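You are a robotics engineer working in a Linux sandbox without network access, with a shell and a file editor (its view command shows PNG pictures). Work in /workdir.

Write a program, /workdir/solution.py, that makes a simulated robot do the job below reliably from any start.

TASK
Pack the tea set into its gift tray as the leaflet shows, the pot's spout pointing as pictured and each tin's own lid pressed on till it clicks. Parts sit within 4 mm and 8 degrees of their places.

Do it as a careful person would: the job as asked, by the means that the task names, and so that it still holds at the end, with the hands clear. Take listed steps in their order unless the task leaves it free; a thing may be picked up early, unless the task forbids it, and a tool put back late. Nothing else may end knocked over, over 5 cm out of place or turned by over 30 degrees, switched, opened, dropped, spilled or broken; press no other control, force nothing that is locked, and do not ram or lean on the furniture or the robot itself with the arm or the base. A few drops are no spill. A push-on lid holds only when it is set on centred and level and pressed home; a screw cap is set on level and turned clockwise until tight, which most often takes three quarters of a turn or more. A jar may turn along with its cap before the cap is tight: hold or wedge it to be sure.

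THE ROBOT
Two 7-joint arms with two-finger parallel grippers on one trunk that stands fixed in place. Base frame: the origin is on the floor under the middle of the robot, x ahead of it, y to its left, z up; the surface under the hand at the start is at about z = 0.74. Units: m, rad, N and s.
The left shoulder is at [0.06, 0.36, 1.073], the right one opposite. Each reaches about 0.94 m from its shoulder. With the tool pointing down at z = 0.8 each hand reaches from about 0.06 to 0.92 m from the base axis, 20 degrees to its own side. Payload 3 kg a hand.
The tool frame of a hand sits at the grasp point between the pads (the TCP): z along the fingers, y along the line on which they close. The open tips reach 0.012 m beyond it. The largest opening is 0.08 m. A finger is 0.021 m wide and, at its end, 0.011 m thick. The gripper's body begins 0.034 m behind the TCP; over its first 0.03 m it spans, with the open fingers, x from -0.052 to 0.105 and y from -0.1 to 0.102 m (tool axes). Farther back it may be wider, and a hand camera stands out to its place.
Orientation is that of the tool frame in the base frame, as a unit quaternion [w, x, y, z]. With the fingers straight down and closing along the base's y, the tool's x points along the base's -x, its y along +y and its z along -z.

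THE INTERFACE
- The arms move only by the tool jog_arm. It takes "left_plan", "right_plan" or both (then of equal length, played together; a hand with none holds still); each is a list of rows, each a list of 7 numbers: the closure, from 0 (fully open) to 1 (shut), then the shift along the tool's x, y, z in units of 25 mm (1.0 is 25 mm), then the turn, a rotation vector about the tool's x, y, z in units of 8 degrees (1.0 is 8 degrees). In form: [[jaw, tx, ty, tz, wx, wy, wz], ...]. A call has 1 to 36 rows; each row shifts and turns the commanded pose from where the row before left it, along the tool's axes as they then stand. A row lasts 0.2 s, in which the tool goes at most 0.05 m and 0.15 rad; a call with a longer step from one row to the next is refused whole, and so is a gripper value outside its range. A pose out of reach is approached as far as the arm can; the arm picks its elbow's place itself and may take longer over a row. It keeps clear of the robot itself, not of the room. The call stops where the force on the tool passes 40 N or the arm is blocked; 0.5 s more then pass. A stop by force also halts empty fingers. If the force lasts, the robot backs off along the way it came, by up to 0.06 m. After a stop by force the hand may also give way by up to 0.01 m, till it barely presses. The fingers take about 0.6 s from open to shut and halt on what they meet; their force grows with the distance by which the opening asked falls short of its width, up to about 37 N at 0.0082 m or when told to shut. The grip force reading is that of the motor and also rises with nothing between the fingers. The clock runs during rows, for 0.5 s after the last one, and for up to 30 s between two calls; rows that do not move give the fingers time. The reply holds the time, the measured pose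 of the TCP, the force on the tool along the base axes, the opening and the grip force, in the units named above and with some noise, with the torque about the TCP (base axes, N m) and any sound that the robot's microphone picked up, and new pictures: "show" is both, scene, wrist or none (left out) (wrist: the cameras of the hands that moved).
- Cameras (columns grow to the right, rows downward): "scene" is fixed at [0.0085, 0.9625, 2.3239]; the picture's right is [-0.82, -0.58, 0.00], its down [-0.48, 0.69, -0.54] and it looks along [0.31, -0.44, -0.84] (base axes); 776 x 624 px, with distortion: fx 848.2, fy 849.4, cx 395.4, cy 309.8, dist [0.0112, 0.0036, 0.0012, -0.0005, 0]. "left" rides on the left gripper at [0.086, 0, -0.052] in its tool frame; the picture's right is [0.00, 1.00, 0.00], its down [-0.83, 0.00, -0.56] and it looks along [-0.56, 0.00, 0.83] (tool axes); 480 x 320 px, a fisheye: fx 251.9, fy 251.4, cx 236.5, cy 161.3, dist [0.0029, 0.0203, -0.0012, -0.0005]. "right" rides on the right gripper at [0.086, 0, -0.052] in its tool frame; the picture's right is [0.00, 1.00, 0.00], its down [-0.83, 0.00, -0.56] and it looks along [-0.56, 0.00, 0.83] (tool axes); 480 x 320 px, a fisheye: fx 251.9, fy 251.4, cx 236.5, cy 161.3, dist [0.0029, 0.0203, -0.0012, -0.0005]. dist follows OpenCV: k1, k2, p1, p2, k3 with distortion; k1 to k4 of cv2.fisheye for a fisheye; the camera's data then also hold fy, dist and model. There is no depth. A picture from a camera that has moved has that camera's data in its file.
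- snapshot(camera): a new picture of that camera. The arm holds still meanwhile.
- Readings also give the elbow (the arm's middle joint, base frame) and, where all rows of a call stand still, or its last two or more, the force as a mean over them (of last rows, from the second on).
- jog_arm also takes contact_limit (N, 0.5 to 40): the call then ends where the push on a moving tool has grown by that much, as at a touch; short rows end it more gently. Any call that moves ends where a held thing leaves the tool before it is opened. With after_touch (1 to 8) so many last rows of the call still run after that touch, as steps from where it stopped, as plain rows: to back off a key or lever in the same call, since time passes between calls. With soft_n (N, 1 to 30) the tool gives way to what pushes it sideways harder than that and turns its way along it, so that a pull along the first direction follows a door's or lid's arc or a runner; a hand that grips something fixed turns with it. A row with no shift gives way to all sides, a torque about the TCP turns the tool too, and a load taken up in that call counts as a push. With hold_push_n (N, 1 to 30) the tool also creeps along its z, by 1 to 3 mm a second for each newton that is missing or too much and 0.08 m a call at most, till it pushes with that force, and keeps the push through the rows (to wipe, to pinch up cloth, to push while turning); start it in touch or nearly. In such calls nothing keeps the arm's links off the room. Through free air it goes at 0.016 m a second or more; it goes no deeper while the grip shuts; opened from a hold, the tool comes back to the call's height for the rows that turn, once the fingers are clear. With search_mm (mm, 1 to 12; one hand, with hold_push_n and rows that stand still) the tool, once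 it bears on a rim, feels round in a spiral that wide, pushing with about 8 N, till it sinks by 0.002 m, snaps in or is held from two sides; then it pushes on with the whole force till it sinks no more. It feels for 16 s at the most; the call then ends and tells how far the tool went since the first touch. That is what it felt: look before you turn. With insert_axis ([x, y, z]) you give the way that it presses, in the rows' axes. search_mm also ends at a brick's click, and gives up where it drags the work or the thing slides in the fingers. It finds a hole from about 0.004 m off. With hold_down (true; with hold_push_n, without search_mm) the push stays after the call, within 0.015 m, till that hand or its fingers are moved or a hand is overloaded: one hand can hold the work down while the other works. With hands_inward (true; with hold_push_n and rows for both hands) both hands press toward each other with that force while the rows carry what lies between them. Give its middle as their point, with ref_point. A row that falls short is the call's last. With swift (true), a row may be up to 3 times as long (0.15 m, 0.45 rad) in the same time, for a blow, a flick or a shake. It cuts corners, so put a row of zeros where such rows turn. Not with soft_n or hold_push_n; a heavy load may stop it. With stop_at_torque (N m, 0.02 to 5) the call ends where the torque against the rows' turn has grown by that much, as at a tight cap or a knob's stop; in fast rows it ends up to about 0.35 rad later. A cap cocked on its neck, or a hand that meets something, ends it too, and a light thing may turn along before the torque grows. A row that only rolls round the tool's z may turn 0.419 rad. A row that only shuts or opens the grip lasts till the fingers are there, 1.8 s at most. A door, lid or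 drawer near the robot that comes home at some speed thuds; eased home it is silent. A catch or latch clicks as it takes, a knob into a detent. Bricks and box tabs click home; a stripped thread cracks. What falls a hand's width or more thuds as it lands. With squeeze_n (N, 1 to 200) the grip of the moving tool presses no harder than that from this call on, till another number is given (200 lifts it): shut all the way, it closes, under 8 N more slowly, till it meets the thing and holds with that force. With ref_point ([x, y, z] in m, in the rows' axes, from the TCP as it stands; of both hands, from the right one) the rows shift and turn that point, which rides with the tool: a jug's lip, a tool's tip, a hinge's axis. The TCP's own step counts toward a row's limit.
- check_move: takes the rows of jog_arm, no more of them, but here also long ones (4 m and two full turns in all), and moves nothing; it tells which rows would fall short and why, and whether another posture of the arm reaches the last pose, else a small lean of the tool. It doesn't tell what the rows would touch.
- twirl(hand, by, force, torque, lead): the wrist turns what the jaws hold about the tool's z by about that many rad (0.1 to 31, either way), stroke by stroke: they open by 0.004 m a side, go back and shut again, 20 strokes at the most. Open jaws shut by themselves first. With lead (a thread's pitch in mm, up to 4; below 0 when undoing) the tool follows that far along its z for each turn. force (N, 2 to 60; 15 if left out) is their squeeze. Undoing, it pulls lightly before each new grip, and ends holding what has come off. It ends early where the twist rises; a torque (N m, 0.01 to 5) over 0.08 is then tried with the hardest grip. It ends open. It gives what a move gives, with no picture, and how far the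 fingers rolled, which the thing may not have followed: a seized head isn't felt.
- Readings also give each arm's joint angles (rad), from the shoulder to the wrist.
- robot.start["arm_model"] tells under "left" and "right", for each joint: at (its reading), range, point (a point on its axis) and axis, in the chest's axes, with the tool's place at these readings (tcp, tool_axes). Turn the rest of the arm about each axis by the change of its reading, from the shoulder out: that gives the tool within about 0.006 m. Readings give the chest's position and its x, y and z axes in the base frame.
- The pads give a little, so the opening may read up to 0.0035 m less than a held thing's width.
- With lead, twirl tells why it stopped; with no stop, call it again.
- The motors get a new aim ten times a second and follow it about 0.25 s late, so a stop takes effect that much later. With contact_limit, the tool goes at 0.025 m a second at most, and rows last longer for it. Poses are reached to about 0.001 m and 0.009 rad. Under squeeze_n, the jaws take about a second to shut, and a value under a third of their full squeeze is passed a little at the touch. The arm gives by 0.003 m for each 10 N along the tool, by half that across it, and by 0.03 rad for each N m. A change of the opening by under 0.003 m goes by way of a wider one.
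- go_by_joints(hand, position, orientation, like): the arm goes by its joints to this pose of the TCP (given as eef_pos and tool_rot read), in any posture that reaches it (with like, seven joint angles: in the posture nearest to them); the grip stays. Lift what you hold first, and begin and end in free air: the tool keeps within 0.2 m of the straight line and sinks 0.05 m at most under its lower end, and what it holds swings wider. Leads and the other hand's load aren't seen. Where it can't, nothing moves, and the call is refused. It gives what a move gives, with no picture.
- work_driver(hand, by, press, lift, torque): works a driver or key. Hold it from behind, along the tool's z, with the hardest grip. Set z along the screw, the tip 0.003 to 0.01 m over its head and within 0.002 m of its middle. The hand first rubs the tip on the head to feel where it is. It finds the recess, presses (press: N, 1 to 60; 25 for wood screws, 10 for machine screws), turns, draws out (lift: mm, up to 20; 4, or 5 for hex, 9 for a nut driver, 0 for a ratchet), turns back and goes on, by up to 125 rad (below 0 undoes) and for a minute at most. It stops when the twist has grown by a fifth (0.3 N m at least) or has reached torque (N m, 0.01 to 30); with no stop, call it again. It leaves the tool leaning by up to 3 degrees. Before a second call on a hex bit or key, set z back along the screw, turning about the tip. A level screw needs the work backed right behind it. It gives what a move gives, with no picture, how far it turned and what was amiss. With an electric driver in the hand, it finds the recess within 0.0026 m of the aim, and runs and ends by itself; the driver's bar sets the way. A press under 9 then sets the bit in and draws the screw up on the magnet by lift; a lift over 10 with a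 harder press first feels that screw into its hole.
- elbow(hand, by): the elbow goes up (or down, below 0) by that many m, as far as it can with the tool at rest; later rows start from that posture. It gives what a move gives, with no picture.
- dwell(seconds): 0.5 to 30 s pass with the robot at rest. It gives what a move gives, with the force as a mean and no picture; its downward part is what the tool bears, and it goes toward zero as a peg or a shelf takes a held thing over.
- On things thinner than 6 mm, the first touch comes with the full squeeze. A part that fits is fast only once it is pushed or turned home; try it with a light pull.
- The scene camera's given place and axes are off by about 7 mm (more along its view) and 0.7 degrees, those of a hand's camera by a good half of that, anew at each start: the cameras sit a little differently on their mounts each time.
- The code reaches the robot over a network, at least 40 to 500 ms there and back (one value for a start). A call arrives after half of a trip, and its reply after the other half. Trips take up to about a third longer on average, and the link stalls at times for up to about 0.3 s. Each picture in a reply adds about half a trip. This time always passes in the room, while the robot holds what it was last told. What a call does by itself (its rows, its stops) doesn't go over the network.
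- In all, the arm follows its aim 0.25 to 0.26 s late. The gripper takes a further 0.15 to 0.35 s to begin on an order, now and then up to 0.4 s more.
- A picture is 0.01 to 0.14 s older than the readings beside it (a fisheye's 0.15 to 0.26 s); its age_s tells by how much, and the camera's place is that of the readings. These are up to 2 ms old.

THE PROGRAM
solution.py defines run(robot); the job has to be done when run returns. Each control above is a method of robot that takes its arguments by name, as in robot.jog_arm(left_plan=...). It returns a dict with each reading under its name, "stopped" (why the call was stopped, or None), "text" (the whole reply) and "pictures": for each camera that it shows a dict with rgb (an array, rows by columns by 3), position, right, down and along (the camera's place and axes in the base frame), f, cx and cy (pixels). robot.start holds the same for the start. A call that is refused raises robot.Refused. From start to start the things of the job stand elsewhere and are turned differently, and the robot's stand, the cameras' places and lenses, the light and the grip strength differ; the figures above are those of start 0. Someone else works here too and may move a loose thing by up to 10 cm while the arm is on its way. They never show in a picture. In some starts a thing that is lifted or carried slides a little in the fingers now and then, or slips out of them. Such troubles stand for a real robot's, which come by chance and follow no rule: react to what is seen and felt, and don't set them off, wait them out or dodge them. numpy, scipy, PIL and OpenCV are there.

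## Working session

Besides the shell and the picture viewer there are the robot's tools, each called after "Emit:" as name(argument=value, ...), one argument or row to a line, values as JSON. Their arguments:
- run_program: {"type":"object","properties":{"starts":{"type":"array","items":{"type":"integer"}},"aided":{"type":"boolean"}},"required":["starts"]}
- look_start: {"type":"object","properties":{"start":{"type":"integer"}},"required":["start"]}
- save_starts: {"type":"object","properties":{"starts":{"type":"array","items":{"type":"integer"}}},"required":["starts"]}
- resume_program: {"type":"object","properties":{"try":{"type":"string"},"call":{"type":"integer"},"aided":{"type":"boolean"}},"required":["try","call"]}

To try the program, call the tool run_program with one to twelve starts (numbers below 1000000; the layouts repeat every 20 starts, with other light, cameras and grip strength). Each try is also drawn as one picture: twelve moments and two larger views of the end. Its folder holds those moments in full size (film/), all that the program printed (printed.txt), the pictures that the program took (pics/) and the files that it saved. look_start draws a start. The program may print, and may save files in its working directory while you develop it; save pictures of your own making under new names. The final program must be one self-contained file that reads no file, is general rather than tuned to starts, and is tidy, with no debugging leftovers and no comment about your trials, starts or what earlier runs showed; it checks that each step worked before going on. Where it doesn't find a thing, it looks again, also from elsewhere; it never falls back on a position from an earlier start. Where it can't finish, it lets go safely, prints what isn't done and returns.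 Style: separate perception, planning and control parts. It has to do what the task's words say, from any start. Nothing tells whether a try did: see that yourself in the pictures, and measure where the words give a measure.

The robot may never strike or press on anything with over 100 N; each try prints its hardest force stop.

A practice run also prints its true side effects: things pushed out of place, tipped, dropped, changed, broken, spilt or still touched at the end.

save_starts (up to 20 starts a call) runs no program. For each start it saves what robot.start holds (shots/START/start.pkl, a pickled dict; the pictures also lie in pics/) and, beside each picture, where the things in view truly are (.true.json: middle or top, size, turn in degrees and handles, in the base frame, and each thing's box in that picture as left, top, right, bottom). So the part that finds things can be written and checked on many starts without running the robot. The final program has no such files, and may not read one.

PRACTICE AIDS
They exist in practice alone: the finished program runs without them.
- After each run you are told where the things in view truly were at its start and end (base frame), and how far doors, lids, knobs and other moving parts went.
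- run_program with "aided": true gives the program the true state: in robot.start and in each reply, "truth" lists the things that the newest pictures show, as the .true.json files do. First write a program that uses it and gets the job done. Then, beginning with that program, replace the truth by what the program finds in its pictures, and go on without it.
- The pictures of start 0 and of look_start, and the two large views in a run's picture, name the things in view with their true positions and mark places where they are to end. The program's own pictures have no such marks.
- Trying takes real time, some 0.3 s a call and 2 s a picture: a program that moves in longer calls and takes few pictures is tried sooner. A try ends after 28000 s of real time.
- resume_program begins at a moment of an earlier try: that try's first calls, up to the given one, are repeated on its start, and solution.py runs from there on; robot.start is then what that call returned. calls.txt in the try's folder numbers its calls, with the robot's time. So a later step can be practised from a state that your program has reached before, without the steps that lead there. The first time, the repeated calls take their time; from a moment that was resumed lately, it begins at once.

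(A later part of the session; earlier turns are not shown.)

View /workdir/v/a.png

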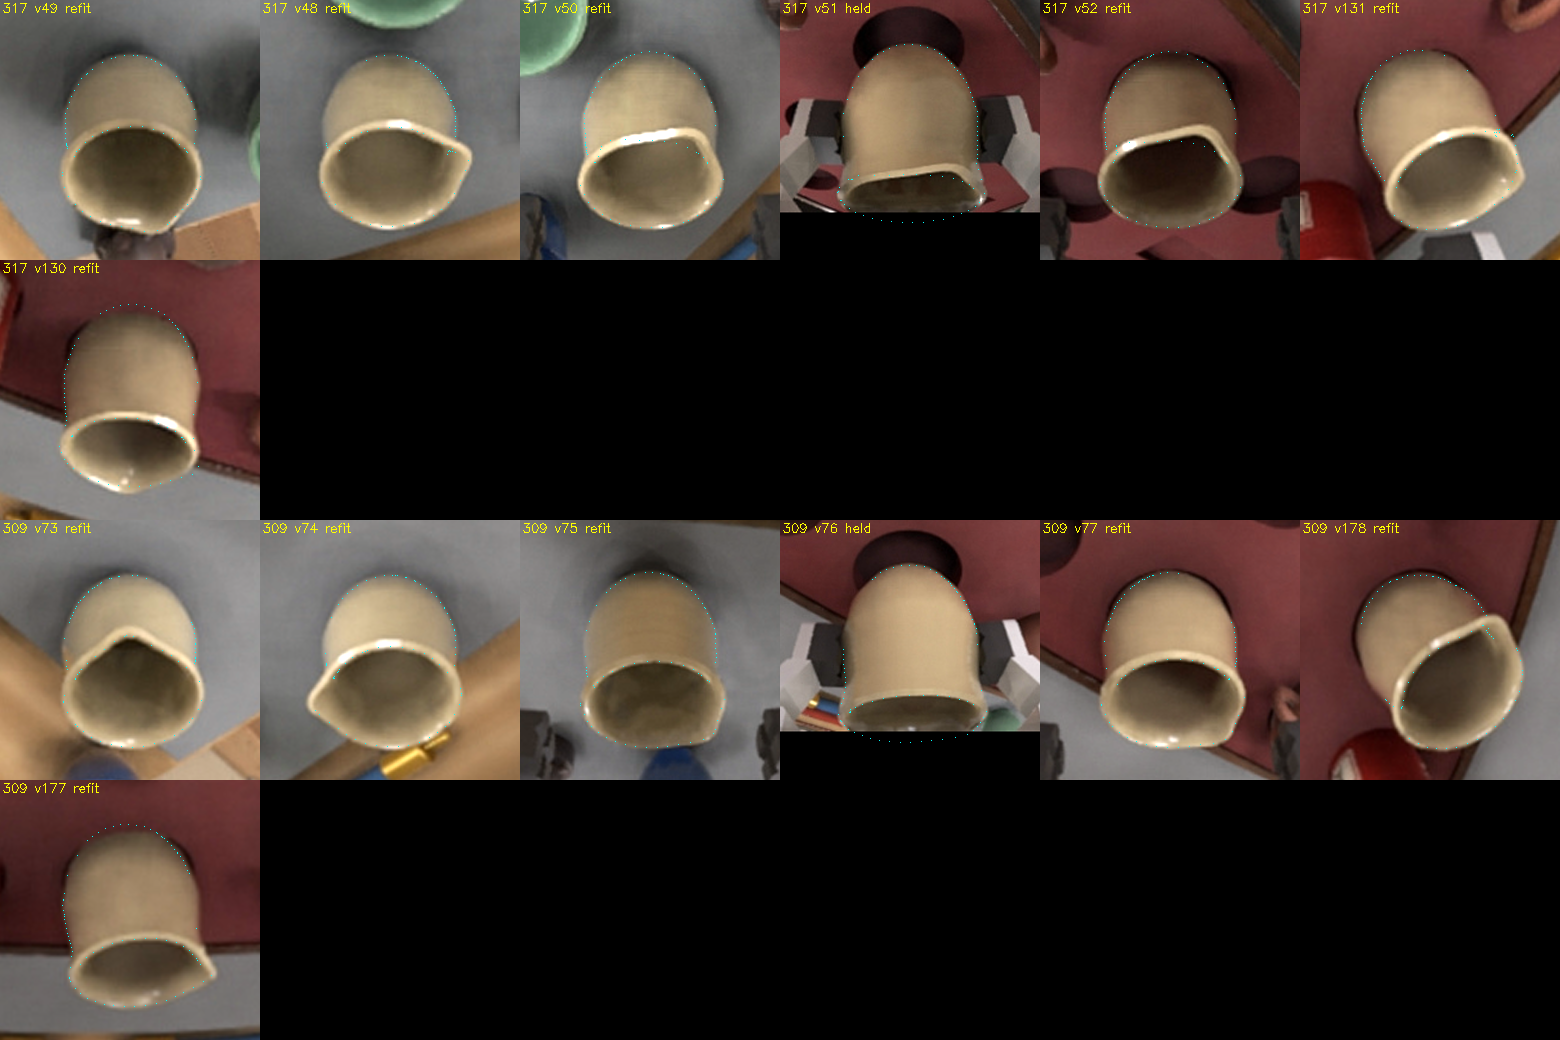

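```bash
cd /workdir && wc -l src/* && cat src/20_shapes.py src/25_set.py
```

```text
    88 src/00_head.py
    72 src/15_colour.py
   176 src/20_shapes.py
    72 src/25_set.py
   178 src/30_view.py
   138 src/33_tray.py
   290 src/35_fit.py
    42 src/37_leaflet.py
   275 src/40_scene.py
   112 src/50_kin.py
    72 src/52_room.py
   227 src/55_moves.py
   256 src/70_arm.py
   167 src/80_scout.py
   278 src/85_job.py
  2443 total

# ======================================================================================
# Perception: solid models
# ======================================================================================

@dataclass
class Patch:
    """A grid of surface points (mm) with their outward normals and their materials."""
    points: np.ndarray
    normals: np.ndarray
    materials: np.ndarray

    def __post_init__(self):
        self.materials = np.broadcast_to(self.materials, self.points.shape[:2]).astype(object)


@dataclass
class Seam:
    """Points (mm) where a material ends, the surface's normals there, and the directions out of the material."""
    points: np.ndarray
    normals: np.ndarray
    across: np.ndarray
    material: str


def resampled(outline, spacing=2.0, sharp=40.0):
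    """Points along a 2D outline, its normals to the right, and the number of each point's segment.

    Normals blend across gentle bends; a sharp corner is listed once for each of its sides.
    """
    outline = np.asarray(outline, float)
    steps = np.diff(outline, axis=0)
    flat = unit(steps) @ [[0, -1], [1, 0]]
    points, normals, segments = [], [], []
    for i, step in enumerate(steps):
        ends = [unit(flat[i] + flat[j]) if 0 <= j < len(flat) and angle_between(flat[i], flat[j]) < sharp
                else flat[i] for j in (i - 1, i + 1)]
        for t in np.linspace(0, 1, 1 + int(np.ceil(np.linalg.norm(step) / spacing))):
            point, normal = outline[i] + t * step, unit((1 - t) * ends[0] + t * ends[1])
            if t > 0 or not normals or not np.allclose(normal, normals[-1]):
                points.append(point)
                normals.append(normal)
                segments.append(i)
    return np.array(points), np.array(normals), segments


def lathe(*sections, sides=48):
    """A body of revolution from (material, [(radius, height), ...]) sections that join end to end."""
    outline = [point for _, points in sections for point in points]
    materials = [material for material, points in sections for _ in points][1:]
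    points, normals, segments = resampled(outline)
    angles = np.linspace(0, 2 * np.pi, sides + 1)

    def spun(rz):
        return np.stack(np.broadcast_arrays(rz[:, :1] * np.cos(angles), rz[:, :1] * np.sin(angles), rz[:, 1:]), -1)
    return Patch(spun(points), spun(normals), [[materials[i]] for i in segments])


def tube(material, path, heading=0.0):
    """A round limb along (reach, height, radius) points in the upright plane of that heading."""
    path = np.asarray(path, float)
    run = np.r_[0, np.cumsum(np.linalg.norm(np.diff(path[:, :2], axis=0), axis=1))]
    stops = np.linspace(0, run[-1], 2 + int(run[-1] / 1.5))
    reach, height, radius = (np.interp(stops, run, column) for column in path.T)
    spine = np.stack([reach, 0 * reach, height], -1)
    along = unit(np.gradient(spine, axis=0))
    angles = np.linspace(0, 2 * np.pi, 13)[:, None]
    normals = np.cos(angles) * [0, 1, 0] + np.sin(angles) * np.cross(along, [0, 1, 0])[:, None]
    points = spine[:, None] + radius[:, None, None] * normals
    points = np.concatenate([points, points[-1:], spine[-1] + 0 * points[-1:]])
    normals = np.concatenate([normals, along[-1] + 0 * normals[:2]])
    return Patch(points @ turn("z", heading).T, normals @ turn("z", heading).T, material)


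def channel(material, outline, length):
    """A bar along x with that (y, z) cross-section."""
    section, across, _ = resampled(outline, spacing=3.0)
    xs = length / 2 * np.r_[-1, np.linspace(-1, 1, 28), 1]
    points = np.stack(np.broadcast_arrays(xs, section[:, :1], section[:, 1:]), -1)
    normals = np.stack(np.broadcast_arrays(0 * xs, across[:, :1], across[:, 1:]), -1)
    normals[:, 0], normals[:, -1] = (-1, 0, 0), (1, 0, 0)
    return Patch(points, normals, material)


def with_lip(patch, start, reach, width):
    """The vessel with a pouring lip drawn out towards -x above the height 'start'."""
    x, y, z = np.moveaxis(patch.points, -1, 0)
    share = np.clip((z - start) / (z.max() - start), 0, 1) ** 2 * np.exp(-(np.degrees(np.arctan2(y, -x)) / width) ** 2)
    points = patch.points + share[..., None] * reach * unit(patch.points * [1, 1, 0])
    around = unit(np.gradient(points, axis=1))
    normals = unit(patch.normals - around * (patch.normals * around).sum(-1, keepdims=True))
    return Patch(points, normals, patch.materials)


class Shape:
    """A part's surface, in a frame with the origin under its foot and z along its axis.

    'grips' lists where the pads may bear, the best first: the height, and how far beyond the TCP that lies (mm).
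    'period' is the turn about z after which it looks the same again, or None if it is round.
    'is_tin' tells that it bears labels, and that it may also be gripped by its two ends.
    """

    def __init__(self, patches, grips, period=None, seams=(), is_tin=False):
        self.grips, self.period, self.seams, self.is_tin = np.array(grips) * MM, period, seams, is_tin
        self.points = np.concatenate([p.points.reshape(-1, 3) for p in patches]) * MM
        self.normals = np.concatenate([p.normals.reshape(-1, 3) for p in patches])
        self.materials = np.array([MATERIAL_INDEX[name] for p in patches for name in p.materials.ravel()])
        self.height = self.points[:, 2].max()
        self.centre = UP * self.height / 2
        self.reach = np.linalg.norm(self.points - self.centre, axis=1).max()
        self.long = self.reach > 3 * self.height
        self.shows_spin = period is not None and not is_tin  # in its contour
        self.links = self._links(patches)
        self._fill(patches)
        cells = np.round(self.points / (3 * MM) + self.normals * 0.3).astype(int)
        self.sparse = np.unique(cells, axis=0, return_index=True)[1]
        self.sparse = self.sparse[np.argsort(self.sparse * 0.618034 % 1)]
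        self.cloud = self.points[self.sparse]
        self.hull = np.unique(ConvexHull(self.cloud[:300]).equations.round(5), axis=0)

    @staticmethod
    def _links(patches):
        """Index pairs of neighbouring grid points."""
        links, first = [], 0
        for patch in patches:
            rows, columns = patch.points.shape[:2]
            index = first + np.arange(rows * columns).reshape(rows, columns)
            links += [np.c_[index[:-1].ravel(), index[1:].ravel()], np.c_[index[:, :-1].ravel(), index[:, 1:].ravel()]]
            first += index.size
        return np.concatenate(links).T

    def _fill(self, patches):
        """Marks the 1 mm cells that the surface runs through."""
        self.corner = np.floor(self.points.min(0) / MM) - 2
        self.cells = np.zeros((np.ceil(self.points.max(0) / MM) - self.corner + 3).astype(int), bool)
        for patch in patches:
            fine = cv2.resize(patch.points, None, fx=7, fy=5, interpolation=cv2.INTER_LINEAR)
            self.cells[tuple(np.round(fine.reshape(-1, 3) - self.corner).astype(int).T)] = True

    def blocks(self, points, eye):
        """Whether the surface lies between each point and the eye (all in the shape's frame)."""
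        rays = unit(eye - points)
        nearest = ((self.centre - points) * rays).sum(1)
        first = np.maximum(nearest - self.reach, 0)
        steps = np.arange(0, 2 * self.reach / MM, 1.2, dtype=np.float32)
        start = ((points + rays * first[:, None]) / MM - self.corner + 0.5).astype(np.float32)
        index = 0
        for axis, size in enumerate(self.cells.shape):
            along = start[:, axis, None] + rays[:, axis, None].astype(np.float32) * steps
            index = index * size + np.clip(along.astype(np.int32), 0, size - 1)
        return self.cells.ravel()[index].any(1)

    def outline(self, eye):
        """The visible contour: its points, their outward directions across the line of sight, and materials."""
        facing = (self.normals * (eye - self.points)).sum(1)
        front = facing > 0
        a, b = self.links[:, front[self.links[0]] != front[self.links[1]]]
        t = (facing[a] / (facing[a] - facing[b]))[:, None]
        points = self.points[a] * (1 - t) + self.points[b] * t
        directions = unit(self.normals[a] * (1 - t) + self.normals[b] * t)
        materials, normals = self.materials[np.where(front[a], a, b)], directions
        for seam in self.seams:
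            sight = unit(eye - seam.points * MM)
            seen = (sight * seam.normals).sum(1) > 0.25
            points = np.r_[points, seam.points[seen] * MM]
            directions = np.r_[directions, unit(np.cross(sight, np.cross(seam.across, seam.normals)))[seen]]
            normals = np.r_[normals, seam.normals[seen]]
            materials = np.r_[materials, np.full(seen.sum(), MATERIAL_INDEX[seam.material])]
        seen = ~self.blocks(points + 1.3 * MM * normals, eye)
        return points[seen], directions[seen], materials[seen]

    def face(self, eye, count=200):
        """A sample of the visible surface points and their materials."""
        index = self.sparse[(self.normals[self.sparse] * unit(eye - self.cloud)).sum(1) > 0.3][:count]
        index = index[~self.blocks(self.points[index] + 1.3 * MM * self.normals[index], eye)]
        return self.points[index], self.materials[index]


def radial(degrees):
    angles = np.radians(degrees)
    return np.stack([np.cos(angles), np.sin(angles), 0 * angles], -1)


TIN_RADIUS, NECK_RADIUS = 18.6, 17.0  # mm
LABEL_SPAN = 41  # degrees to either side of the tin's y axis


def tin_shape(colour, closed=False):
    """A coloured can with a bare neck and two opposite labels, which have the colour of the neck."""
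    neck = [(colour, [(NECK_RADIUS, 35.6)]), ("steel", [(NECK_RADIUS, 43.6), (16.4, 44.6), (0, 44.6)])]
    lid = [(colour, [(TIN_RADIUS, 36), (18.7, 49.2), (17.7, 50.1), (0, 50.2)])]
    body = lathe((colour, [(0, 0), (17.9, 0), (TIN_RADIUS, 0.7), (TIN_RADIUS, 35.4)]), *(lid if closed else neck))
    x, y, z = np.moveaxis(body.points, -1, 0)
    body.materials[(abs(y) > abs(x) * 1.1) & (z > 13) & (z < 32)] = "steel"
    ring = radial(np.arange(0, 360, 5))
    sides = np.repeat(radial(np.array([90, 90, 270, 270]) + LABEL_SPAN * np.array([-1, 1, -1, 1])), 7, axis=0)
    away = np.cross(UP, sides) * np.repeat([-1, 1, -1, 1], 7)[:, None]
    seams = [Seam(TIN_RADIUS * sides + np.tile(np.linspace(15, 30, 7), 4)[:, None] * UP, sides, away, "steel")]
    if not closed:
        seams.append(Seam(NECK_RADIUS * ring + 35.6 * UP, ring + UP, np.tile(UP, (len(ring), 1)), colour))
    return Shape([body], grips=[(28, 5), (31, 0), (28, 8), (14, 7)], period=180, seams=seams, is_tin=True)


def tin_lid_shape(colour):
    body = lathe((colour, [(0, 12.5), (17.3, 12.5), (17.3, 0), (18.5, 0), (18.7, 13), (17.7, 13.9), (0, 14)]))
    return Shape([body], grips=[(8, 7), (9, 9), (5, 8), (3, 9)])


def cup_shape(colour):
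    outside = [(0, 0), (11.3, 0), (12.4, 3), (15.8, 7), (19.1, 13.2), (20.4, 17.5), (22, 26.5), (23.5, 31.6)]
    inside = [(23.5, 33), (20.9, 33.6), (20.1, 31.9), (18.2, 22.4), (16.7, 13.2), (11.1, 6.1), (0, 4.6)]
    return Shape([lathe((colour, outside + inside))], grips=[(30, 1), (27, 5), (22, 6)])


def pot_shape():
    outside = [(0, 0), (16.6, 0), (21.2, 5.1), (25.3, 12.1), (27.6, 20.2), (26.9, 29.3), (23.4, 37.1), (17.1, 42.9)]
    body = lathe(("clay", [*outside, (15.6, 42.9)]), ("hollow", [(15.6, 40.5), (25.3, 24.3), (14.2, 3), (0, 3)]))
    spout = tube("clay", [(27.3, 20.4, 4.9), (37.2, 26.7, 4.5), (41.1, 34.4, 3.7), (47, 40.9, 2.9)], 180)
    handle = tube("clay", [(25.3, 34.9, 2.5), (35.4, 34.8, 2.5), (43.1, 32.4, 2.5), (45.1, 26.8, 2.5), (42, 22.2, 2.5),
                           (35.4, 19.3, 2.5), (27.3, 17.7, 2.5)])
    return Shape([body, spout, handle], grips=[(24, 4)], period=360)


def pot_lid_shape():
    body = lathe(("clay", [(0, 0), (12.4, 0), (13.4, 1), (13.4, 7.1), (19.2, 7.1), (19.3, 8.8), (13, 11.3), (5.2, 13.8),
                           (5.3, 17.3), (5.8, 22.8), (3.7, 23.9), (0, 25.2)]))
    return Shape([body], grips=[(19, 9), (21, 9), (8, 8)])


def jug_shape():
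    outside = [(0, 0), (16.3, 0), (18.9, 5.1), (21.8, 13.2), (23.2, 23.3), (21.7, 33.4), (20.2, 42.5), (21.4, 51.3)]
    inside = [(20.8, 52.3), (18.9, 52.3), (18.3, 51.3), (18, 44.5), (20.3, 22.3), (13.2, 4), (0, 3)]
    body = with_lip(lathe(("cream", outside + inside), sides=72), start=42.5, reach=3.7, width=17)
    return Shape([body], grips=[(26, 5), (32, 4)], period=360)


def tortoise_shape():
    plinth = [(0, 0), (18.5, 0), (18.5, 13.2), (9.2, 13.2)]
    body = lathe(("brown", [*plinth, (9.2, 17.3), (13.7, 17.3), (13.7, 21), (11.3, 26), (6.4, 30), (0, 31.7)]))
    head = tube("brown", [(11.2, 18.7, 4), (18, 24.4, 2.9)], -90)
    legs = [tube("brown", [(10.2, 17.1, 2.4), (17.5, 13.7, 2.4)], heading) for heading in (43, 137, -43, -137)]
    return Shape([body, head, *legs], grips=[(20, 8), (21, 9), (8, 8)], period=360)


def scoop_shape():
    half = [(4.3, 0), (9.9, 3.7), (12.1, 8.4), (13, 13.2), (10.2, 13.2), (9.4, 8.4), (7.6, 4.7), (3, 2.6)]
    body = channel("bamboo", [(0, 0), *half, *[(-y, z) for y, z in reversed(half)], (0, 0)], 109)
    return Shape([body], grips=[(12, 7.4), (6, 8)], period=180)
```

```bash
cd /workdir && cat src/35_fit.py
```

```text
# ======================================================================================
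# Perception: the pose of one part
# ======================================================================================

@dataclass(eq=False)
class Solid:
    """A shape at a pose."""
    shape: Shape
    pose: np.ndarray = None
    score: float = 0.0

    @property
    def middle(self):
        return apply(self.pose, self.shape.centre)

    @property
    def cloud(self):
        return apply(self.pose, self.shape.cloud)

    def hides(self, points, eye, margin=1.5 * MM):
        """Whether it stands between each point and the eye, or nearly so."""
        back = inverse(self.pose)
        points, eye = apply(back, points), apply(back, eye)
        rays, towards = unit(eye - points), self.shape.centre - points
        aside = towards - rays * np.maximum((towards * rays).sum(1), 0)[:, None]
        near = np.linalg.norm(aside, axis=1) < self.shape.reach + margin
        if near.any():
            near[near] = self.shape.blocks(points[near] + margin * unit(aside[near]), eye)
        return near


def best_of(fits):
    return max(fits, key=lambda fit: fit.score)


def placed(shape, rotation, middle):
    return pose_of(rotation, middle - rotation @ shape.centre)


def best_views(views, point, count):
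    """The views that show the surroundings of a point most closely, steeply and wholly."""
    ring = point + 0.018 * radial(np.arange(0, 360, 45))
    merits = [view.sees(view.project(ring)).mean() ** 2 * max(unit(view.eye - point)[2], 0)
              / np.linalg.norm(view.eye - point) for view in views]
    return [views[i] for i in np.argsort(merits)[::-1][:count] if merits[i] > 0.4]


class Contour:
    """A shape's contour in one view, with the edges that the picture shows within reach (m) of it."""

    def __init__(self, shape, pose, view, reach, others=()):
        points, directions, materials = shape.outline(apply(inverse(pose), view.eye))
        points, directions = apply(pose, points), directions @ pose[:3, :3].T
        pixels, normals, scale = view.across(points, directions)
        seen = view.sees(pixels) & view.sees(pixels + 3 * normals) & ~hidden(points, view.eye, others)
        self.visible = seen.mean() if len(seen) else 0.0
        seen = np.flatnonzero(seen)[::1 + seen.sum() // 160]
        self.points, self.directions, self.scale = points[seen], directions[seen], scale[seen]
        self.pixels, self.normals, self.materials = pixels[seen], normals[seen], materials[seen]
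        self.reach = max(2.0, reach * view.focal[0] / np.linalg.norm(view.eye - apply(pose, shape.centre)))
        self.offsets, self.strength = self._edges(view) if len(seen) else (np.zeros(0), np.zeros(0))

    def _edges(self, view):
        change, steps = profiles(view.balanced, self.pixels, self.normals, self.reach)
        grey = change.mean(-1)
        contrast = np.sqrt(grey ** 2 + 4 * ((change - grey[..., None]) ** 2).sum(-1))
        contrast = contrast / (sample(view.balanced, self.pixels).mean(-1, keepdims=True) + 0.25)
        line = self.pixels[:, None] + np.arange(steps[0] - 2.5, steps[-1] + 2.6, 0.5)[:, None] * self.normals[:, None]
        share = view.share(self.materials, line)
        belonging = ndimage.uniform_filter1d(0.25 + share[:, :-10] * (1 - 0.5 * share[:, 10:]), 7, axis=1)
        return edge_offsets(contrast / (contrast + 0.4) * belonging, steps, self.reach)

    def matches(self):
        """For each point, how surely (0 to 1) there is an edge right at it, but for a small shift of the view."""
        shift = robust_step(self.normals, self.offsets, self.strength, 1.0, np.eye(2) * (1 + self.strength.sum() / 8))
        misses = (self.offsets - self.normals @ shift) / (0.45 * self.reach)
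        return np.minimum(self.strength / 0.2, 1) * np.exp(-0.5 * misses ** 2)


def spread(shifts, turns, shift_axes=np.eye(3), turn_axes=np.eye(3)):
    """The stiffness of a prior with those spreads: shifts (mm) along some axes and turns (degrees) about others."""
    return block_diag(shift_axes * np.multiply(shifts, MM) ** -2 @ shift_axes.T,
                      turn_axes * np.radians(turns) ** -2 @ turn_axes.T)


def leeway(shape, pose, shifts, tilts, axes=np.eye(3), spin=7):
    """The prior for a part that may have shifted along the axes and tilted, and spun if its contour can show it."""
    own = swing(axes[:, 2], np.copysign(1, axes[:, 2] @ pose[:3, 2]) * pose[:3, 2]) @ axes
    return spread(shifts, np.r_[np.broadcast_to(tilts, 2), spin if shape.shows_spin else 0.7], axes, own)


def fit_shape(shape, pose, views, reaches, prior, others):
    """Moves a shape till its contours lie on the pictures' edges; the prior ties it to where it starts.

    The arm's own errors shift each view by a pixel or so, and light and shade make a thing look a little
    larger or smaller than it is. Both are allowed for.
    """
    expected = pose
    slack = np.diag(np.r_[(0.15 * MM) ** -2, np.full(2 * len(views), 1.5)])
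    for reach in reaches:
        pivot = apply(pose, shape.centre)
        contours = [Contour(shape, pose, view, reach * MM, others) for view in views]
        rows = np.concatenate([c.scale[:, None] * np.c_[c.directions, np.cross(c.points - pivot, c.directions),
                                                        np.ones(len(c.points))] for c in contours])
        rows = np.c_[rows, block_diag(*[c.normals for c in contours])]
        offsets = np.concatenate([c.offsets for c in contours])
        weights = np.concatenate([c.strength * 150 * c.visible / max(len(c.strength), 1) for c in contours])
        tolerance = np.concatenate([np.full(len(c.offsets), c.reach / 3) for c in contours])
        back = np.r_[apply(expected, shape.centre) - pivot,
                     Rotation.from_matrix(expected[:3, :3] @ pose[:3, :3].T).as_rotvec()]
        stiffness = block_diag(prior + spread(reach, 4 * reach), slack)
        step = robust_step(rows, offsets, weights, tolerance, stiffness, np.r_[prior @ back, 0 * slack[0]])
        pose = nudged(pose, step[:6], pivot)
    return pose


def fringe(shape, pose, view):
    """Points just outside a shape's silhouette, and the material inside each."""
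    eye = apply(inverse(pose), view.eye)
    points, directions, materials = shape.outline(eye)
    points = (points + 4 * MM * directions)[::3]
    outside = ~shape.blocks(points + 2 * shape.reach * unit(points - eye), eye)
    return apply(pose, points[outside]), materials[::3][outside]


def agreement(shape, pose, views, others=()):
    """How well the views bear a pose out (0 to 1): edges on its contour, its colours inside and not outside."""
    edges, spill, weight, inside = 0.0, 0.0, 0.0, []
    for view in views:
        contour = Contour(shape, pose, view, 1.6 * MM, others)
        if contour.visible < 0.15:
            continue
        face, materials = shape.face(apply(inverse(pose), view.eye))
        samples = []
        for points, materials in ((apply(pose, face), materials), fringe(shape, pose, view)):
            pixels = view.project(points)
            seen = view.sees(pixels) & ~hidden(points, view.eye, others)
            samples.append((materials[seen], view.share(materials[seen], pixels[seen])))
        inside.append(samples[0])
        spill += contour.visible * samples[1][1].sum() / max(len(samples[1][1]), 1)
        edges += contour.visible * contour.matches().mean()
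        weight += contour.visible
    if not inside:
        return 0.0
    materials, shares = map(np.concatenate, zip(*inside))
    counts = np.bincount(materials)
    votes = np.minimum(counts, 30)
    filling = np.exp(votes @ np.log((np.bincount(materials, shares) + 0.5) / (counts + 1)) / max(votes.sum(), 1))
    return edges / max(weight, 0.4) * np.sqrt(filling * (1 - spill / weight))


def slide(shape, pose, views):
    """Slides a pose over the ground to where the shape's colours fill it best; also returns how well they do."""
    steps = np.linspace(-0.55, 0.55, 11) * shape.reach
    shifts = np.stack(np.meshgrid(steps, steps, 0), -1).reshape(-1, 3)
    total, weight = 0, 0.3
    for view in views:
        face, materials = shape.face(apply(inverse(pose), view.eye), 120)
        middle = apply(pose, shape.centre)
        moves = view.project(middle + shifts) - view.project(middle)
        for sign, (points, materials) in ((1, (apply(pose, face), materials)), (-0.8, fringe(shape, pose, view))):
            pixels = view.project(points)[:, None] + moves
            rarity = np.maximum(np.bincount(materials)[materials], 4) ** -0.5
            seen = view.sees(pixels) * rarity[:, None] / (rarity.sum() + 1e-9)
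            total = total + sign * (view.share(materials, pixels) * seen).sum(0)
            weight = weight + 0.5 * seen.sum(0)
    merit = total / weight
    return shifted(pose, shifts[merit.argmax()]), merit.max()


def spun(pose, degrees):
    return pose @ pose_of(turn("z", degrees))


def flipped(shape, pose):
    return placed(shape, pose[:3, :3] @ turn("x", 180), apply(pose, shape.centre))


def right_way_up(lid, views):
    """A tin lid's pose, turned over if it has the shut side where the views show the dark hollow, or the reverse."""
    shape, votes = lid.shape, round(lid.pose[2, 2]) / 2
    for view in views:
        eye = apply(inverse(lid.pose), view.eye) - shape.centre
        face, arc = shape.height * UP * (eye[2] > 0), MM * radial(heading_of(eye) + np.arange(-50, 51, 10))
        spots = np.array([face - 14 * arc, face + 13 * arc, shape.centre + TIN_RADIUS * arc])
        pixels = view.project(apply(lid.pose, spots))
        if abs(unit(eye)[2]) > 0.55 and view.sees(pixels).all():
            far, near, wall = np.median(np.log(sample(view.balanced, pixels).mean(-1) + 0.05), axis=1)
            votes += np.sign(eye[2]) * (-1 if min(wall - far, abs(near - far)) > 0.15 else 1)
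    return flipped(shape, lid.pose) if votes < 0 else lid.pose


def label_spin(pose, views, others):
    """By how many degrees a tin's pale labels are turned from where the pose has them, and how clearly they show."""
    ring = radial(np.arange(360))
    points = apply(pose, MM * (TIN_RADIUS * ring + np.arange(17, 29, 2)[:, None, None] * UP))
    rising, filling = np.zeros(360), np.zeros(360)
    for view in views:
        pixels = view.project(points)
        facing = (unit(view.eye - points) @ pose[:3, :3] * ring).sum(-1)
        seen = view.sees(pixels) & ~hidden(points.reshape(-1, 3), view.eye, others).reshape(facing.shape)
        weight = ndimage.minimum_filter1d(np.interp(facing, (0.15, 0.45), (0, 1)) * seen, 10, mode="wrap")
        pale = ndimage.uniform_filter1d(sample(view.balanced, pixels).min(-1), 8, mode="wrap")
        palest = ndimage.maximum_filter1d(pale, 32, mode="wrap") + 0.1
        rising += (weight * (np.roll(pale, -4, 1) - np.roll(pale, 4, 1)) / palest).mean(0)
        filling += (weight * (pale - np.average(pale, weights=weight + 1e-9)) / palest).mean(0)
    rising, filling = (values[:180] + values[180:] for values in (rising, filling))
    edges = np.roll(rising, LABEL_SPAN - 90) - np.roll(rising, -LABEL_SPAN - 90)
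    best = np.argmax(edges + np.roll(ndimage.uniform_filter1d(filling, 2 * LABEL_SPAN, mode="wrap"), 90))
    return wrapped(best, 180), max(edges[best], 0)


def with_labels(shape, pose, views, others):
    """The pose of a tin drawn towards the spin that its labels show; any other shape's pose as it is."""
    degrees, clarity = label_spin(pose, views, others) if shape.is_tin else (0, 0)
    return spun(pose, degrees * np.interp(clarity, (0.1, 0.5), (0, 1)) * np.interp(abs(degrees), (4, 8), (0.6, 1)))


def likely_spins(shape, pose, views, others):
    """The pose turned about the shape's own axis to where its labels, or its spout, lip or head, may be."""
    def scores(start, angles):
        return np.array([agreement(shape, spun(start, angle), views[:2], others) for angle in angles])

    if shape.is_tin:
        return [spun(pose, label_spin(pose, views, others)[0])]
    coarse, fine = np.arange(0, 360, 12), np.arange(-7.5, 8, 3)
    merits = scores(pose, coarse)
    merits *= merits == ndimage.maximum_filter1d(merits, 3, mode="wrap")
    first, second = coarse[np.argsort(-merits)[:2]]
    starts = [spun(pose, angle) for angle in {first, second, (first + 180) % 360}]
    return [spun(start, fine[scores(start, fine).argmax()]) for start in starts]


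def attitudes(shape, stance):
    """Rotations from which to start fitting a part that is 'upright', 'leaning' or 'lying'."""
    if shape.long:
        rolls = {"upright": (0,), "leaning": (-25, 25), "lying": (-65, 65, 180)}[stance]
        return [turn("z", heading) @ turn("x", roll) for heading in range(0, 180, 15) for roll in rolls]
    rings = {"upright": [(0, 1)], "leaning": [(10, 3), (28, 6)], "lying": [(55, 10), (90, 12), (125, 8), (180, 1)]}
    return [turn(radial(np.array(360 * i / count)), tilt) for tilt, count in rings[stance] for i in range(count)]


def resolve(shape, place, views, floor, stance, others, footing):
    """The best pose of a part that rests near a place in that stance, as a Solid with its score."""
    def fitted(pose, reaches, prior):
        pose = fit_shape(shape, pose, views, reaches, prior, others)
        credit = footing(apply(pose, shape.cloud)) * np.interp(tilt_of(pose), (140, 170), (1, 0.75))
        return Solid(shape, pose, credit * agreement(shape, pose, views, others))

    shifts, tilt = (30, 30, 4), 0.1 if stance == "upright" else 30
    trials = []
    for rotation in attitudes(shape, stance):
        middle = np.r_[place[:2], floor - ((shape.cloud - shape.centre) @ rotation[2]).min()]
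        trials.append(slide(shape, placed(shape, rotation, middle), views[:3]))
    trials.sort(key=lambda trial: -trial[1])
    starts = [pose for pose, merit in trials[:1 if stance == "upright" else 9] if merit > 0.12]
    fits = [fitted(pose, (6, 4, 3, 2), spread(shifts, (tilt, tilt, 60))) for pose in starts]
    poses = [fit.pose for fit in sorted(fits, key=lambda fit: -fit.score)[:2] if fit.score > 0.15]
    if shape.period and not shape.long:
        poses = [spin for pose in poses for spin in likely_spins(shape, pose, views, others)]
    fits = [fitted(pose, (3, 2, 2, 1.5, 1.5), leeway(shape, pose, shifts, tilt)) for pose in poses]
    return best_of([Solid(shape), *fits])


def colour_map(plan, views, height, names=MATERIALS, masks=None):
    """For each cell of a plan, how likely it holds each of the named materials, and how well it was seen."""
    total, weights = np.zeros((len(names), *plan.shape), np.float32), np.zeros(plan.shape, np.float32)
    for i, view in enumerate(views):
        pixels, weight = plan.lay(view, height)
        if masks:
            weight *= cv2.remap(masks[i], pixels, None, cv2.INTER_NEAREST)
        weights += weight
        for layer, name in zip(total, names):
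            layer += cv2.remap(view.shares[MATERIAL_INDEX[name]], pixels, None, cv2.INTER_LINEAR) * weight
    return total / (255 * weights + 5), weights


def likely_places(shape, plan, colours, count):
    """The places at which a shape's colours gather into a spot of about its size, the likeliest first."""
    own = np.unique(shape.materials)
    layer = np.minimum(colours[own].sum(0), 1)
    near, wide = (cv2.GaussianBlur(layer, (0, 0), sigma / plan.cell)
                  for sigma in shape.reach * np.array([0.35, 0.85]))
    merit = near - wide
    for material in own:
        merit = merit * np.clip(0.2 + cv2.GaussianBlur(colours[material], (0, 0), 0.012 / plan.cell) * 8, 0, 1)
    peaks = (merit == ndimage.maximum_filter(merit, int(0.035 / plan.cell))) & (merit > 0.04)
    return plan.xy[peaks][np.argsort(-merit[peaks])[:count]]
```

```bash
cd /workdir && cat src/40_scene.py
```

```text
# ======================================================================================
# Perception: the scene as a whole
# ======================================================================================

def overlapping(a, b):
    """Whether two solids claim the same room."""
    if np.linalg.norm(a.middle - b.middle) > a.shape.reach + b.shape.reach:
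        return False
    shares = []
    for one, other in ((a, b), (b, a)):
        hull = other.shape.hull
        local = apply(inverse(other.pose), one.cloud[:200])
        shares.append(((local @ hull[:, :3].T + hull[:, 3]).max(1) < 0).mean())
    return max(shares) > 0.15


class Scene:
    """What is known of the table: the tray, the board, the clutter and the parts."""

    SURE, CLEAR, LIKELY = 0.66, 0.58, 0.40  # scores

    def __init__(self, tray):
        self.tray = tray
        self.parts = leaflet_parts()
        self.board, self.board_half = tray, TRAY_HALF
        self.plan = Plan(tray[:3, 3] + (0.12, 0, 0), np.array([0.45, 0.75]), 2 * MM)
        self.colourful = np.zeros(self.plan.shape, bool)
        self.leaflet = np.zeros(self.plan.shape, bool)

    @property
    def board_top(self):
        return self.tray[2, 3] - TRAY_THICKNESS

    @property
    def table_top(self):
        return self.board_top - BOARD_THICKNESS

    def known(self, but=()):
        return [part for part in self.parts if part.pose is not None and part not in but]

    def missing(self):
        return [part for part in self.parts if part.pose is None]

    def around(self, point, but=(), radius=0.13):
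        return [part for part in self.known(but) if np.linalg.norm(part.middle[:2] - point[:2]) < radius]

    def goal(self, part):
        if part.base is None:
            return self.tray @ part.seat
        goal = self.goal(part.base) @ part.seat
        return shifted(goal, (part.base.middle - goal[:3, 3]) * (1, 1, 0)) if part.base.packed else goal

    def seated(self, part, pose):
        """Whether a part at that pose sits in its place, with room to spare within the task's bounds."""
        miss = inverse(self.goal(part)) @ pose
        turned = abs(wrapped(heading_of(miss[:3, 0]), part.shape.period)) if part.shape.period else 0
        shift = apply(miss, part.shape.centre) - part.shape.centre
        on_rim = part.shape.long and abs(miss[2, 0]) > np.radians(1.8)
        return (np.hypot(*shift[:2]) < 3.6 * MM and abs(shift[2]) < 3 * MM and tilt_of(miss) < 6 and turned < 5.5
                and not on_rim)

    def join(self, lid):
        """From its click on, a lid and its base are one part."""
        lid.base.shape, lid.packed = lid.joined, True
        self.parts.remove(lid)

    def unpack(self, part):
        for other in self.parts:
            other.packed &= part not in (other, other.base)

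    def astray(self, part):
        """Whether a part is neither packed nor nearly in its place."""
        return not part.packed and np.linalg.norm((self.goal(part) - part.pose)[:3, 3]) > 6 * MM

    def on_tray(self, part):
        return bool(within(self.tray, TRAY_HALF, part.middle))

    def ground(self, points):
        """The height of the table, the board or the tray's top under each point."""
        return np.where(within(self.tray, TRAY_HALF, points), self.tray[2, 3],
                        np.where(within(self.board, self.board_half, points), self.board_top, self.table_top))

    def floors(self, place, but=()):
        """The heights at which a part may rest near a place: on the ground, in a pocket or on a packed part."""
        floors = [float(self.ground(place))]
        for other in self.parts:
            if other.base is None and np.linalg.norm(self.goal(other)[:2, 3] - place[:2]) < 0.018:
                taken = other.packed and other not in but
                floors.append(other.cloud[:, 2].max() - 6.5 * MM if taken else self.goal(other)[2, 3])
        return floors

    def footing(self, cloud):
        """A factor that falls from 1 as points sink deeper into the ground than anything could."""
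        lowest = np.min([self.ground(cloud + 6 * MM * side) for side in radial(np.arange(0, 360, 90))], axis=0)
        sunk = lowest - POCKET_DEPTH * within(self.tray, TRAY_HALF, cloud) - cloud[:, 2]
        return np.interp(sunk.max(), (3.5 * MM, 8 * MM), (1, 0.5))

    def squared(self, part):
        """The pose in which a part would stand squarely on the nearest floor, or None if it is far from that."""
        floor = min(self.floors(part.middle, but=[part]), key=lambda floor: abs(floor - part.pose[2, 3]))
        if tilt_of(part.pose) < 10 and abs(floor - part.pose[2, 3]) < 5 * MM:
            return pose_of(swing(part.pose[:3, 2], UP) @ part.pose[:3, :3], (*part.middle[:2], floor))
        return None

    def clutter(self):
        """The heights of the other things on the table, taken to rise steeply from their outlines."""
        heights = 0
        for mask, highest in ((self.colourful, 0.04), (self.leaflet, 0.26)):
            depth = cv2.distanceTransform(mask.astype(np.uint8), cv2.DIST_L2, 3) * self.plan.cell
            heights = np.maximum(heights, mask * np.minimum(4 * MM + 1.5 * depth, highest))
        return heights

    def find_board(self, views):
        plan = Plan(self.tray[:3, 3], np.array([0.36, 0.63]), 3 * MM)
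        colours, _ = colour_map(plan, views, self.board_top, ["board"])
        grey = cv2.morphologyEx((colours[0] > 0.4).astype(np.uint8), cv2.MORPH_OPEN, np.ones((5, 5)))
        labels, _ = ndimage.label(grey | within(self.tray, TRAY_HALF + 0.015, plan.xy))
        board = labels == labels[plan.index(self.tray[:3, 3])]
        (x, y), size, heading = cv2.minAreaRect(plan.xy[board].astype(np.float32))
        self.board = pose_of(turn("z", heading), (x, y, self.board_top))
        self.board_half = np.array(size) / 2 + plan.cell / 2

    def find_leaflet(self, views):
        """Takes the large patch behind the board that is not the table's wood for the standing leaflet."""
        colours, weight = colour_map(self.plan, views, self.table_top, ["wood"])
        behind = (within(shifted(self.tray, self.tray[:3, 1] * 0.5), (0.35, 0.35), self.plan.xy)
                  & ~within(self.board, self.board_half + 0.06, self.plan.xy))
        patch = ndimage.binary_opening(behind & ((weight < 0.1) | (colours[0] < 0.4)), np.ones((15, 15)))
        self.leaflet = ndimage.binary_fill_holes(patch)

    def map_clutter(self, views):
        """Marks what is colourful and no known part, wherever the views show the table well."""
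        masks = []
        for view in views:
            mask = np.ones(view.clear.shape, np.uint8)
            for solid in self.known():
                outline = cv2.convexHull(view.project(solid.cloud[:300]).astype(np.int32))
                cv2.fillConvexPoly(mask, outline, 0)
                cv2.polylines(mask, [outline], True, 0, int(7 * view.focal[0] * MM / (view.eye - solid.middle)[2]))
            masks.append(mask)
        dull = ("board", "wood", "black", "brown", "cream", "white", "steel")
        colours, weight = colour_map(self.plan, views, self.table_top + 5 * MM, dull, masks)
        seen = weight > 0.25
        colourful = ndimage.binary_opening(seen & (colours.sum(0) < 0.5), np.ones((3, 3)))
        self.colourful = np.where(seen, colourful, self.colourful) & ~within(self.tray, TRAY_HALF + 0.025, self.plan.xy)
        for part in self.known():
            self.colourful[self.plan.index(part.cloud)] = False

    def track_tray(self, views):
        """Updates the poses of the tray and all that is packed in it; tells whether it is about where it was."""
        tray, share = fit_tray(views, self.tray, (10, 7, 5, 3, 2, 2), self.known(), firmness=100)
        if share > 0.45:
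            self.move_tray(tray)
        return share > 0.45

    def move_tray(self, tray):
        for part in self.parts:
            if part.packed:
                part.pose = tray @ inverse(self.tray) @ part.pose
        self.tray = tray

    def leads(self, views, centre, half_size, count):
        """The shapes of the missing parts, each with the free places in a region where its colours gather."""
        plan = Plan(centre, np.broadcast_to(half_size, 2), 3 * MM)
        colours, _ = colour_map(plan, views, self.board_top + 0.016)
        leads = []
        for shape in dict.fromkeys(part.shape for part in self.missing()):
            places = [place for place in likely_places(shape, plan, colours, 4 * count)
                      if not self.around(place, radius=0.016) and not self.leaflet[self.plan.index(place)]]
            leads += [(shape, place) for place in places[:count]]
        return leads

    def hiders(self, point, but=()):
        return [*self.around(point, but), Felt(self.tray)]

    def fit_upright(self, shape, place, views):
        ground = float(self.ground(place))
        views = best_views(views, np.r_[place[:2], ground + 0.015], 4)
        if not views:
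            return Solid(shape)
        return resolve(shape, place, views, ground, "upright", self.hiders(place), self.footing)

    def examine(self, shape, place, views, but=()):
        """The best pose of a shape near a place, whether it stands, leans or lies there."""
        floors, others = self.floors(place, but), self.hiders(place, but)

        def in_stance(stance):
            return best_of([resolve(shape, place, views, floor, stance, others, self.footing) for floor in floors])

        best = in_stance("upright")
        for stance, needed in (("leaning", 0.25 < best.score < 0.9), ("lying", best.score < self.SURE)):
            fit = in_stance(stance) if needed else best
            if fit.score > best.score + 0.02 and tilt_of(fit.pose) > 6:
                best = fit
        return best

    def refit(self, part, pose, views, prior):
        """A part fitted anew, from a pose that is nearly right."""
        others = self.hiders(part.middle, but=[part])
        pose = fit_shape(part.shape, pose, views, (4, 3, 2, 1.5, 1.5), prior, others)
        pose = with_labels(part.shape, pose, views, others)
        return Solid(part.shape, pose, agreement(part.shape, pose, views, others))

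    def refit_standing(self, part, views, shift):
        """The same on the premise that it stands squarely, within about that shift (mm) of its known place."""
        pose = self.squared(part)
        if pose is None:
            return Solid(part.shape)
        return self.refit(part, pose, views, leeway(part.shape, pose, (shift, shift, 0.1), 0.1))

    def remeasure(self, part, views):
        """A part that has hardly moved, taken to stand squarely unless it clearly fits better otherwise."""
        square = self.refit_standing(part, views, 5)
        if square.pose is not None and any(lid.packed and lid.base is part for lid in self.parts):
            return square  # under its lid, a pot hardly shows a tilt; the lid does
        loose = self.refit(part, part.pose, views, leeway(part.shape, part.pose, 5, 6))
        return loose if square.pose is None or loose.score > square.score + 0.05 else square

    def review(self, part, views, thorough):
        """Updates a part's pose from close views, or forgets it if they show that it has gone."""
        views = best_views(views, part.middle, 3)
        if len(views) < 2 and not thorough:
            return
        fit = self.remeasure(part, views)
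        if thorough or fit.score < self.LIKELY:
            fresh = self.examine(part.shape, part.middle, views, but=[part])
            swung = 0 if fresh.pose is None else angle_between(fresh.pose[:3, 2], fit.pose[:3, 2])
            if part.clicks and swung > 90:  # a tin's lid looks much the same from either side
                fresh.pose = flipped(part.shape, fresh.pose)
            if fresh.score > fit.score + (0.08 if swung > 6 else 0.02):
                fit = fresh
            if part.clicks:
                fit.pose = right_way_up(fit, views)
        part.pose, part.score = fit.pose if fit.score > 0.8 * self.LIKELY else None, fit.score
        if part.packed and (part.pose is None or not self.seated(part, part.pose)):
            self.unpack(part)

    def shows(self, view, part):
        """How well one view bears a part's pose out."""
        return agreement(part.shape, part.pose, [view], self.hiders(part.middle, but=[part]))

    def fit_held(self, part, view):
        """The pose of a part in the fingers: much as it was gripped, or else slid down or swung between the pads."""
        def fitted(pose, reaches, prior, trust):
            pose = fit_shape(shape, pose, [view], reaches, prior, others)
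            return Solid(shape, pose, trust * agreement(shape, pose, [view], others))

        shape, others = part.shape, self.around(part.middle, but=[part])
        firm = leeway(shape, part.pose, (0.5, 0.7, 0.4), (0.6, 1.3), view.tool[:3, :3], spin=3.5)
        fits = [fitted(part.pose, (2, 2, 1.5, 1.5), firm, 1.0)]
        closing = view.tool[:3, 1]
        level = unit(np.cross(closing, UP))
        axes = np.c_[level, closing, np.cross(level, closing)]
        for degrees in (0, -10, 10, -20, 20):
            for drop in (0, 4, 8, 12):
                start = shifted(fits[0].pose, -drop * MM * UP)
                start = nudged(start, np.r_[0, 0, 0, np.radians(degrees) * closing], view.tool[:3, 3])
                loose = leeway(shape, start, (1, 0.2, 2), (0.7, 3), axes, spin=2)
                fits.append(fitted(start, (4, 3, 2, 1.5), loose, 0.85 - abs(degrees) / 200))
            if best_of(fits).score > 0.45:
                break
        best = best_of(fits)
        return Solid(shape, with_labels(shape, best.pose, [view], others), best.score)

    def assign(self, fits, least):
        """Gives the best of the fits to missing parts of their shapes; only a lid and its base may share room."""
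        for fit in sorted(fits, key=lambda fit: -fit.score):
            twins = [part for part in self.missing() if part.shape is fit.shape]
            if twins and fit.score > least:
                part = min(twins, key=lambda part: np.linalg.norm(self.goal(part)[:3, 3] - fit.middle))
                touched = [other for other in self.known() if overlapping(fit, other)]
                if all(fit.score > self.CLEAR and (other is part.base or other.base is part) for other in touched):
                    part.pose, part.score = fit.pose, fit.score
```

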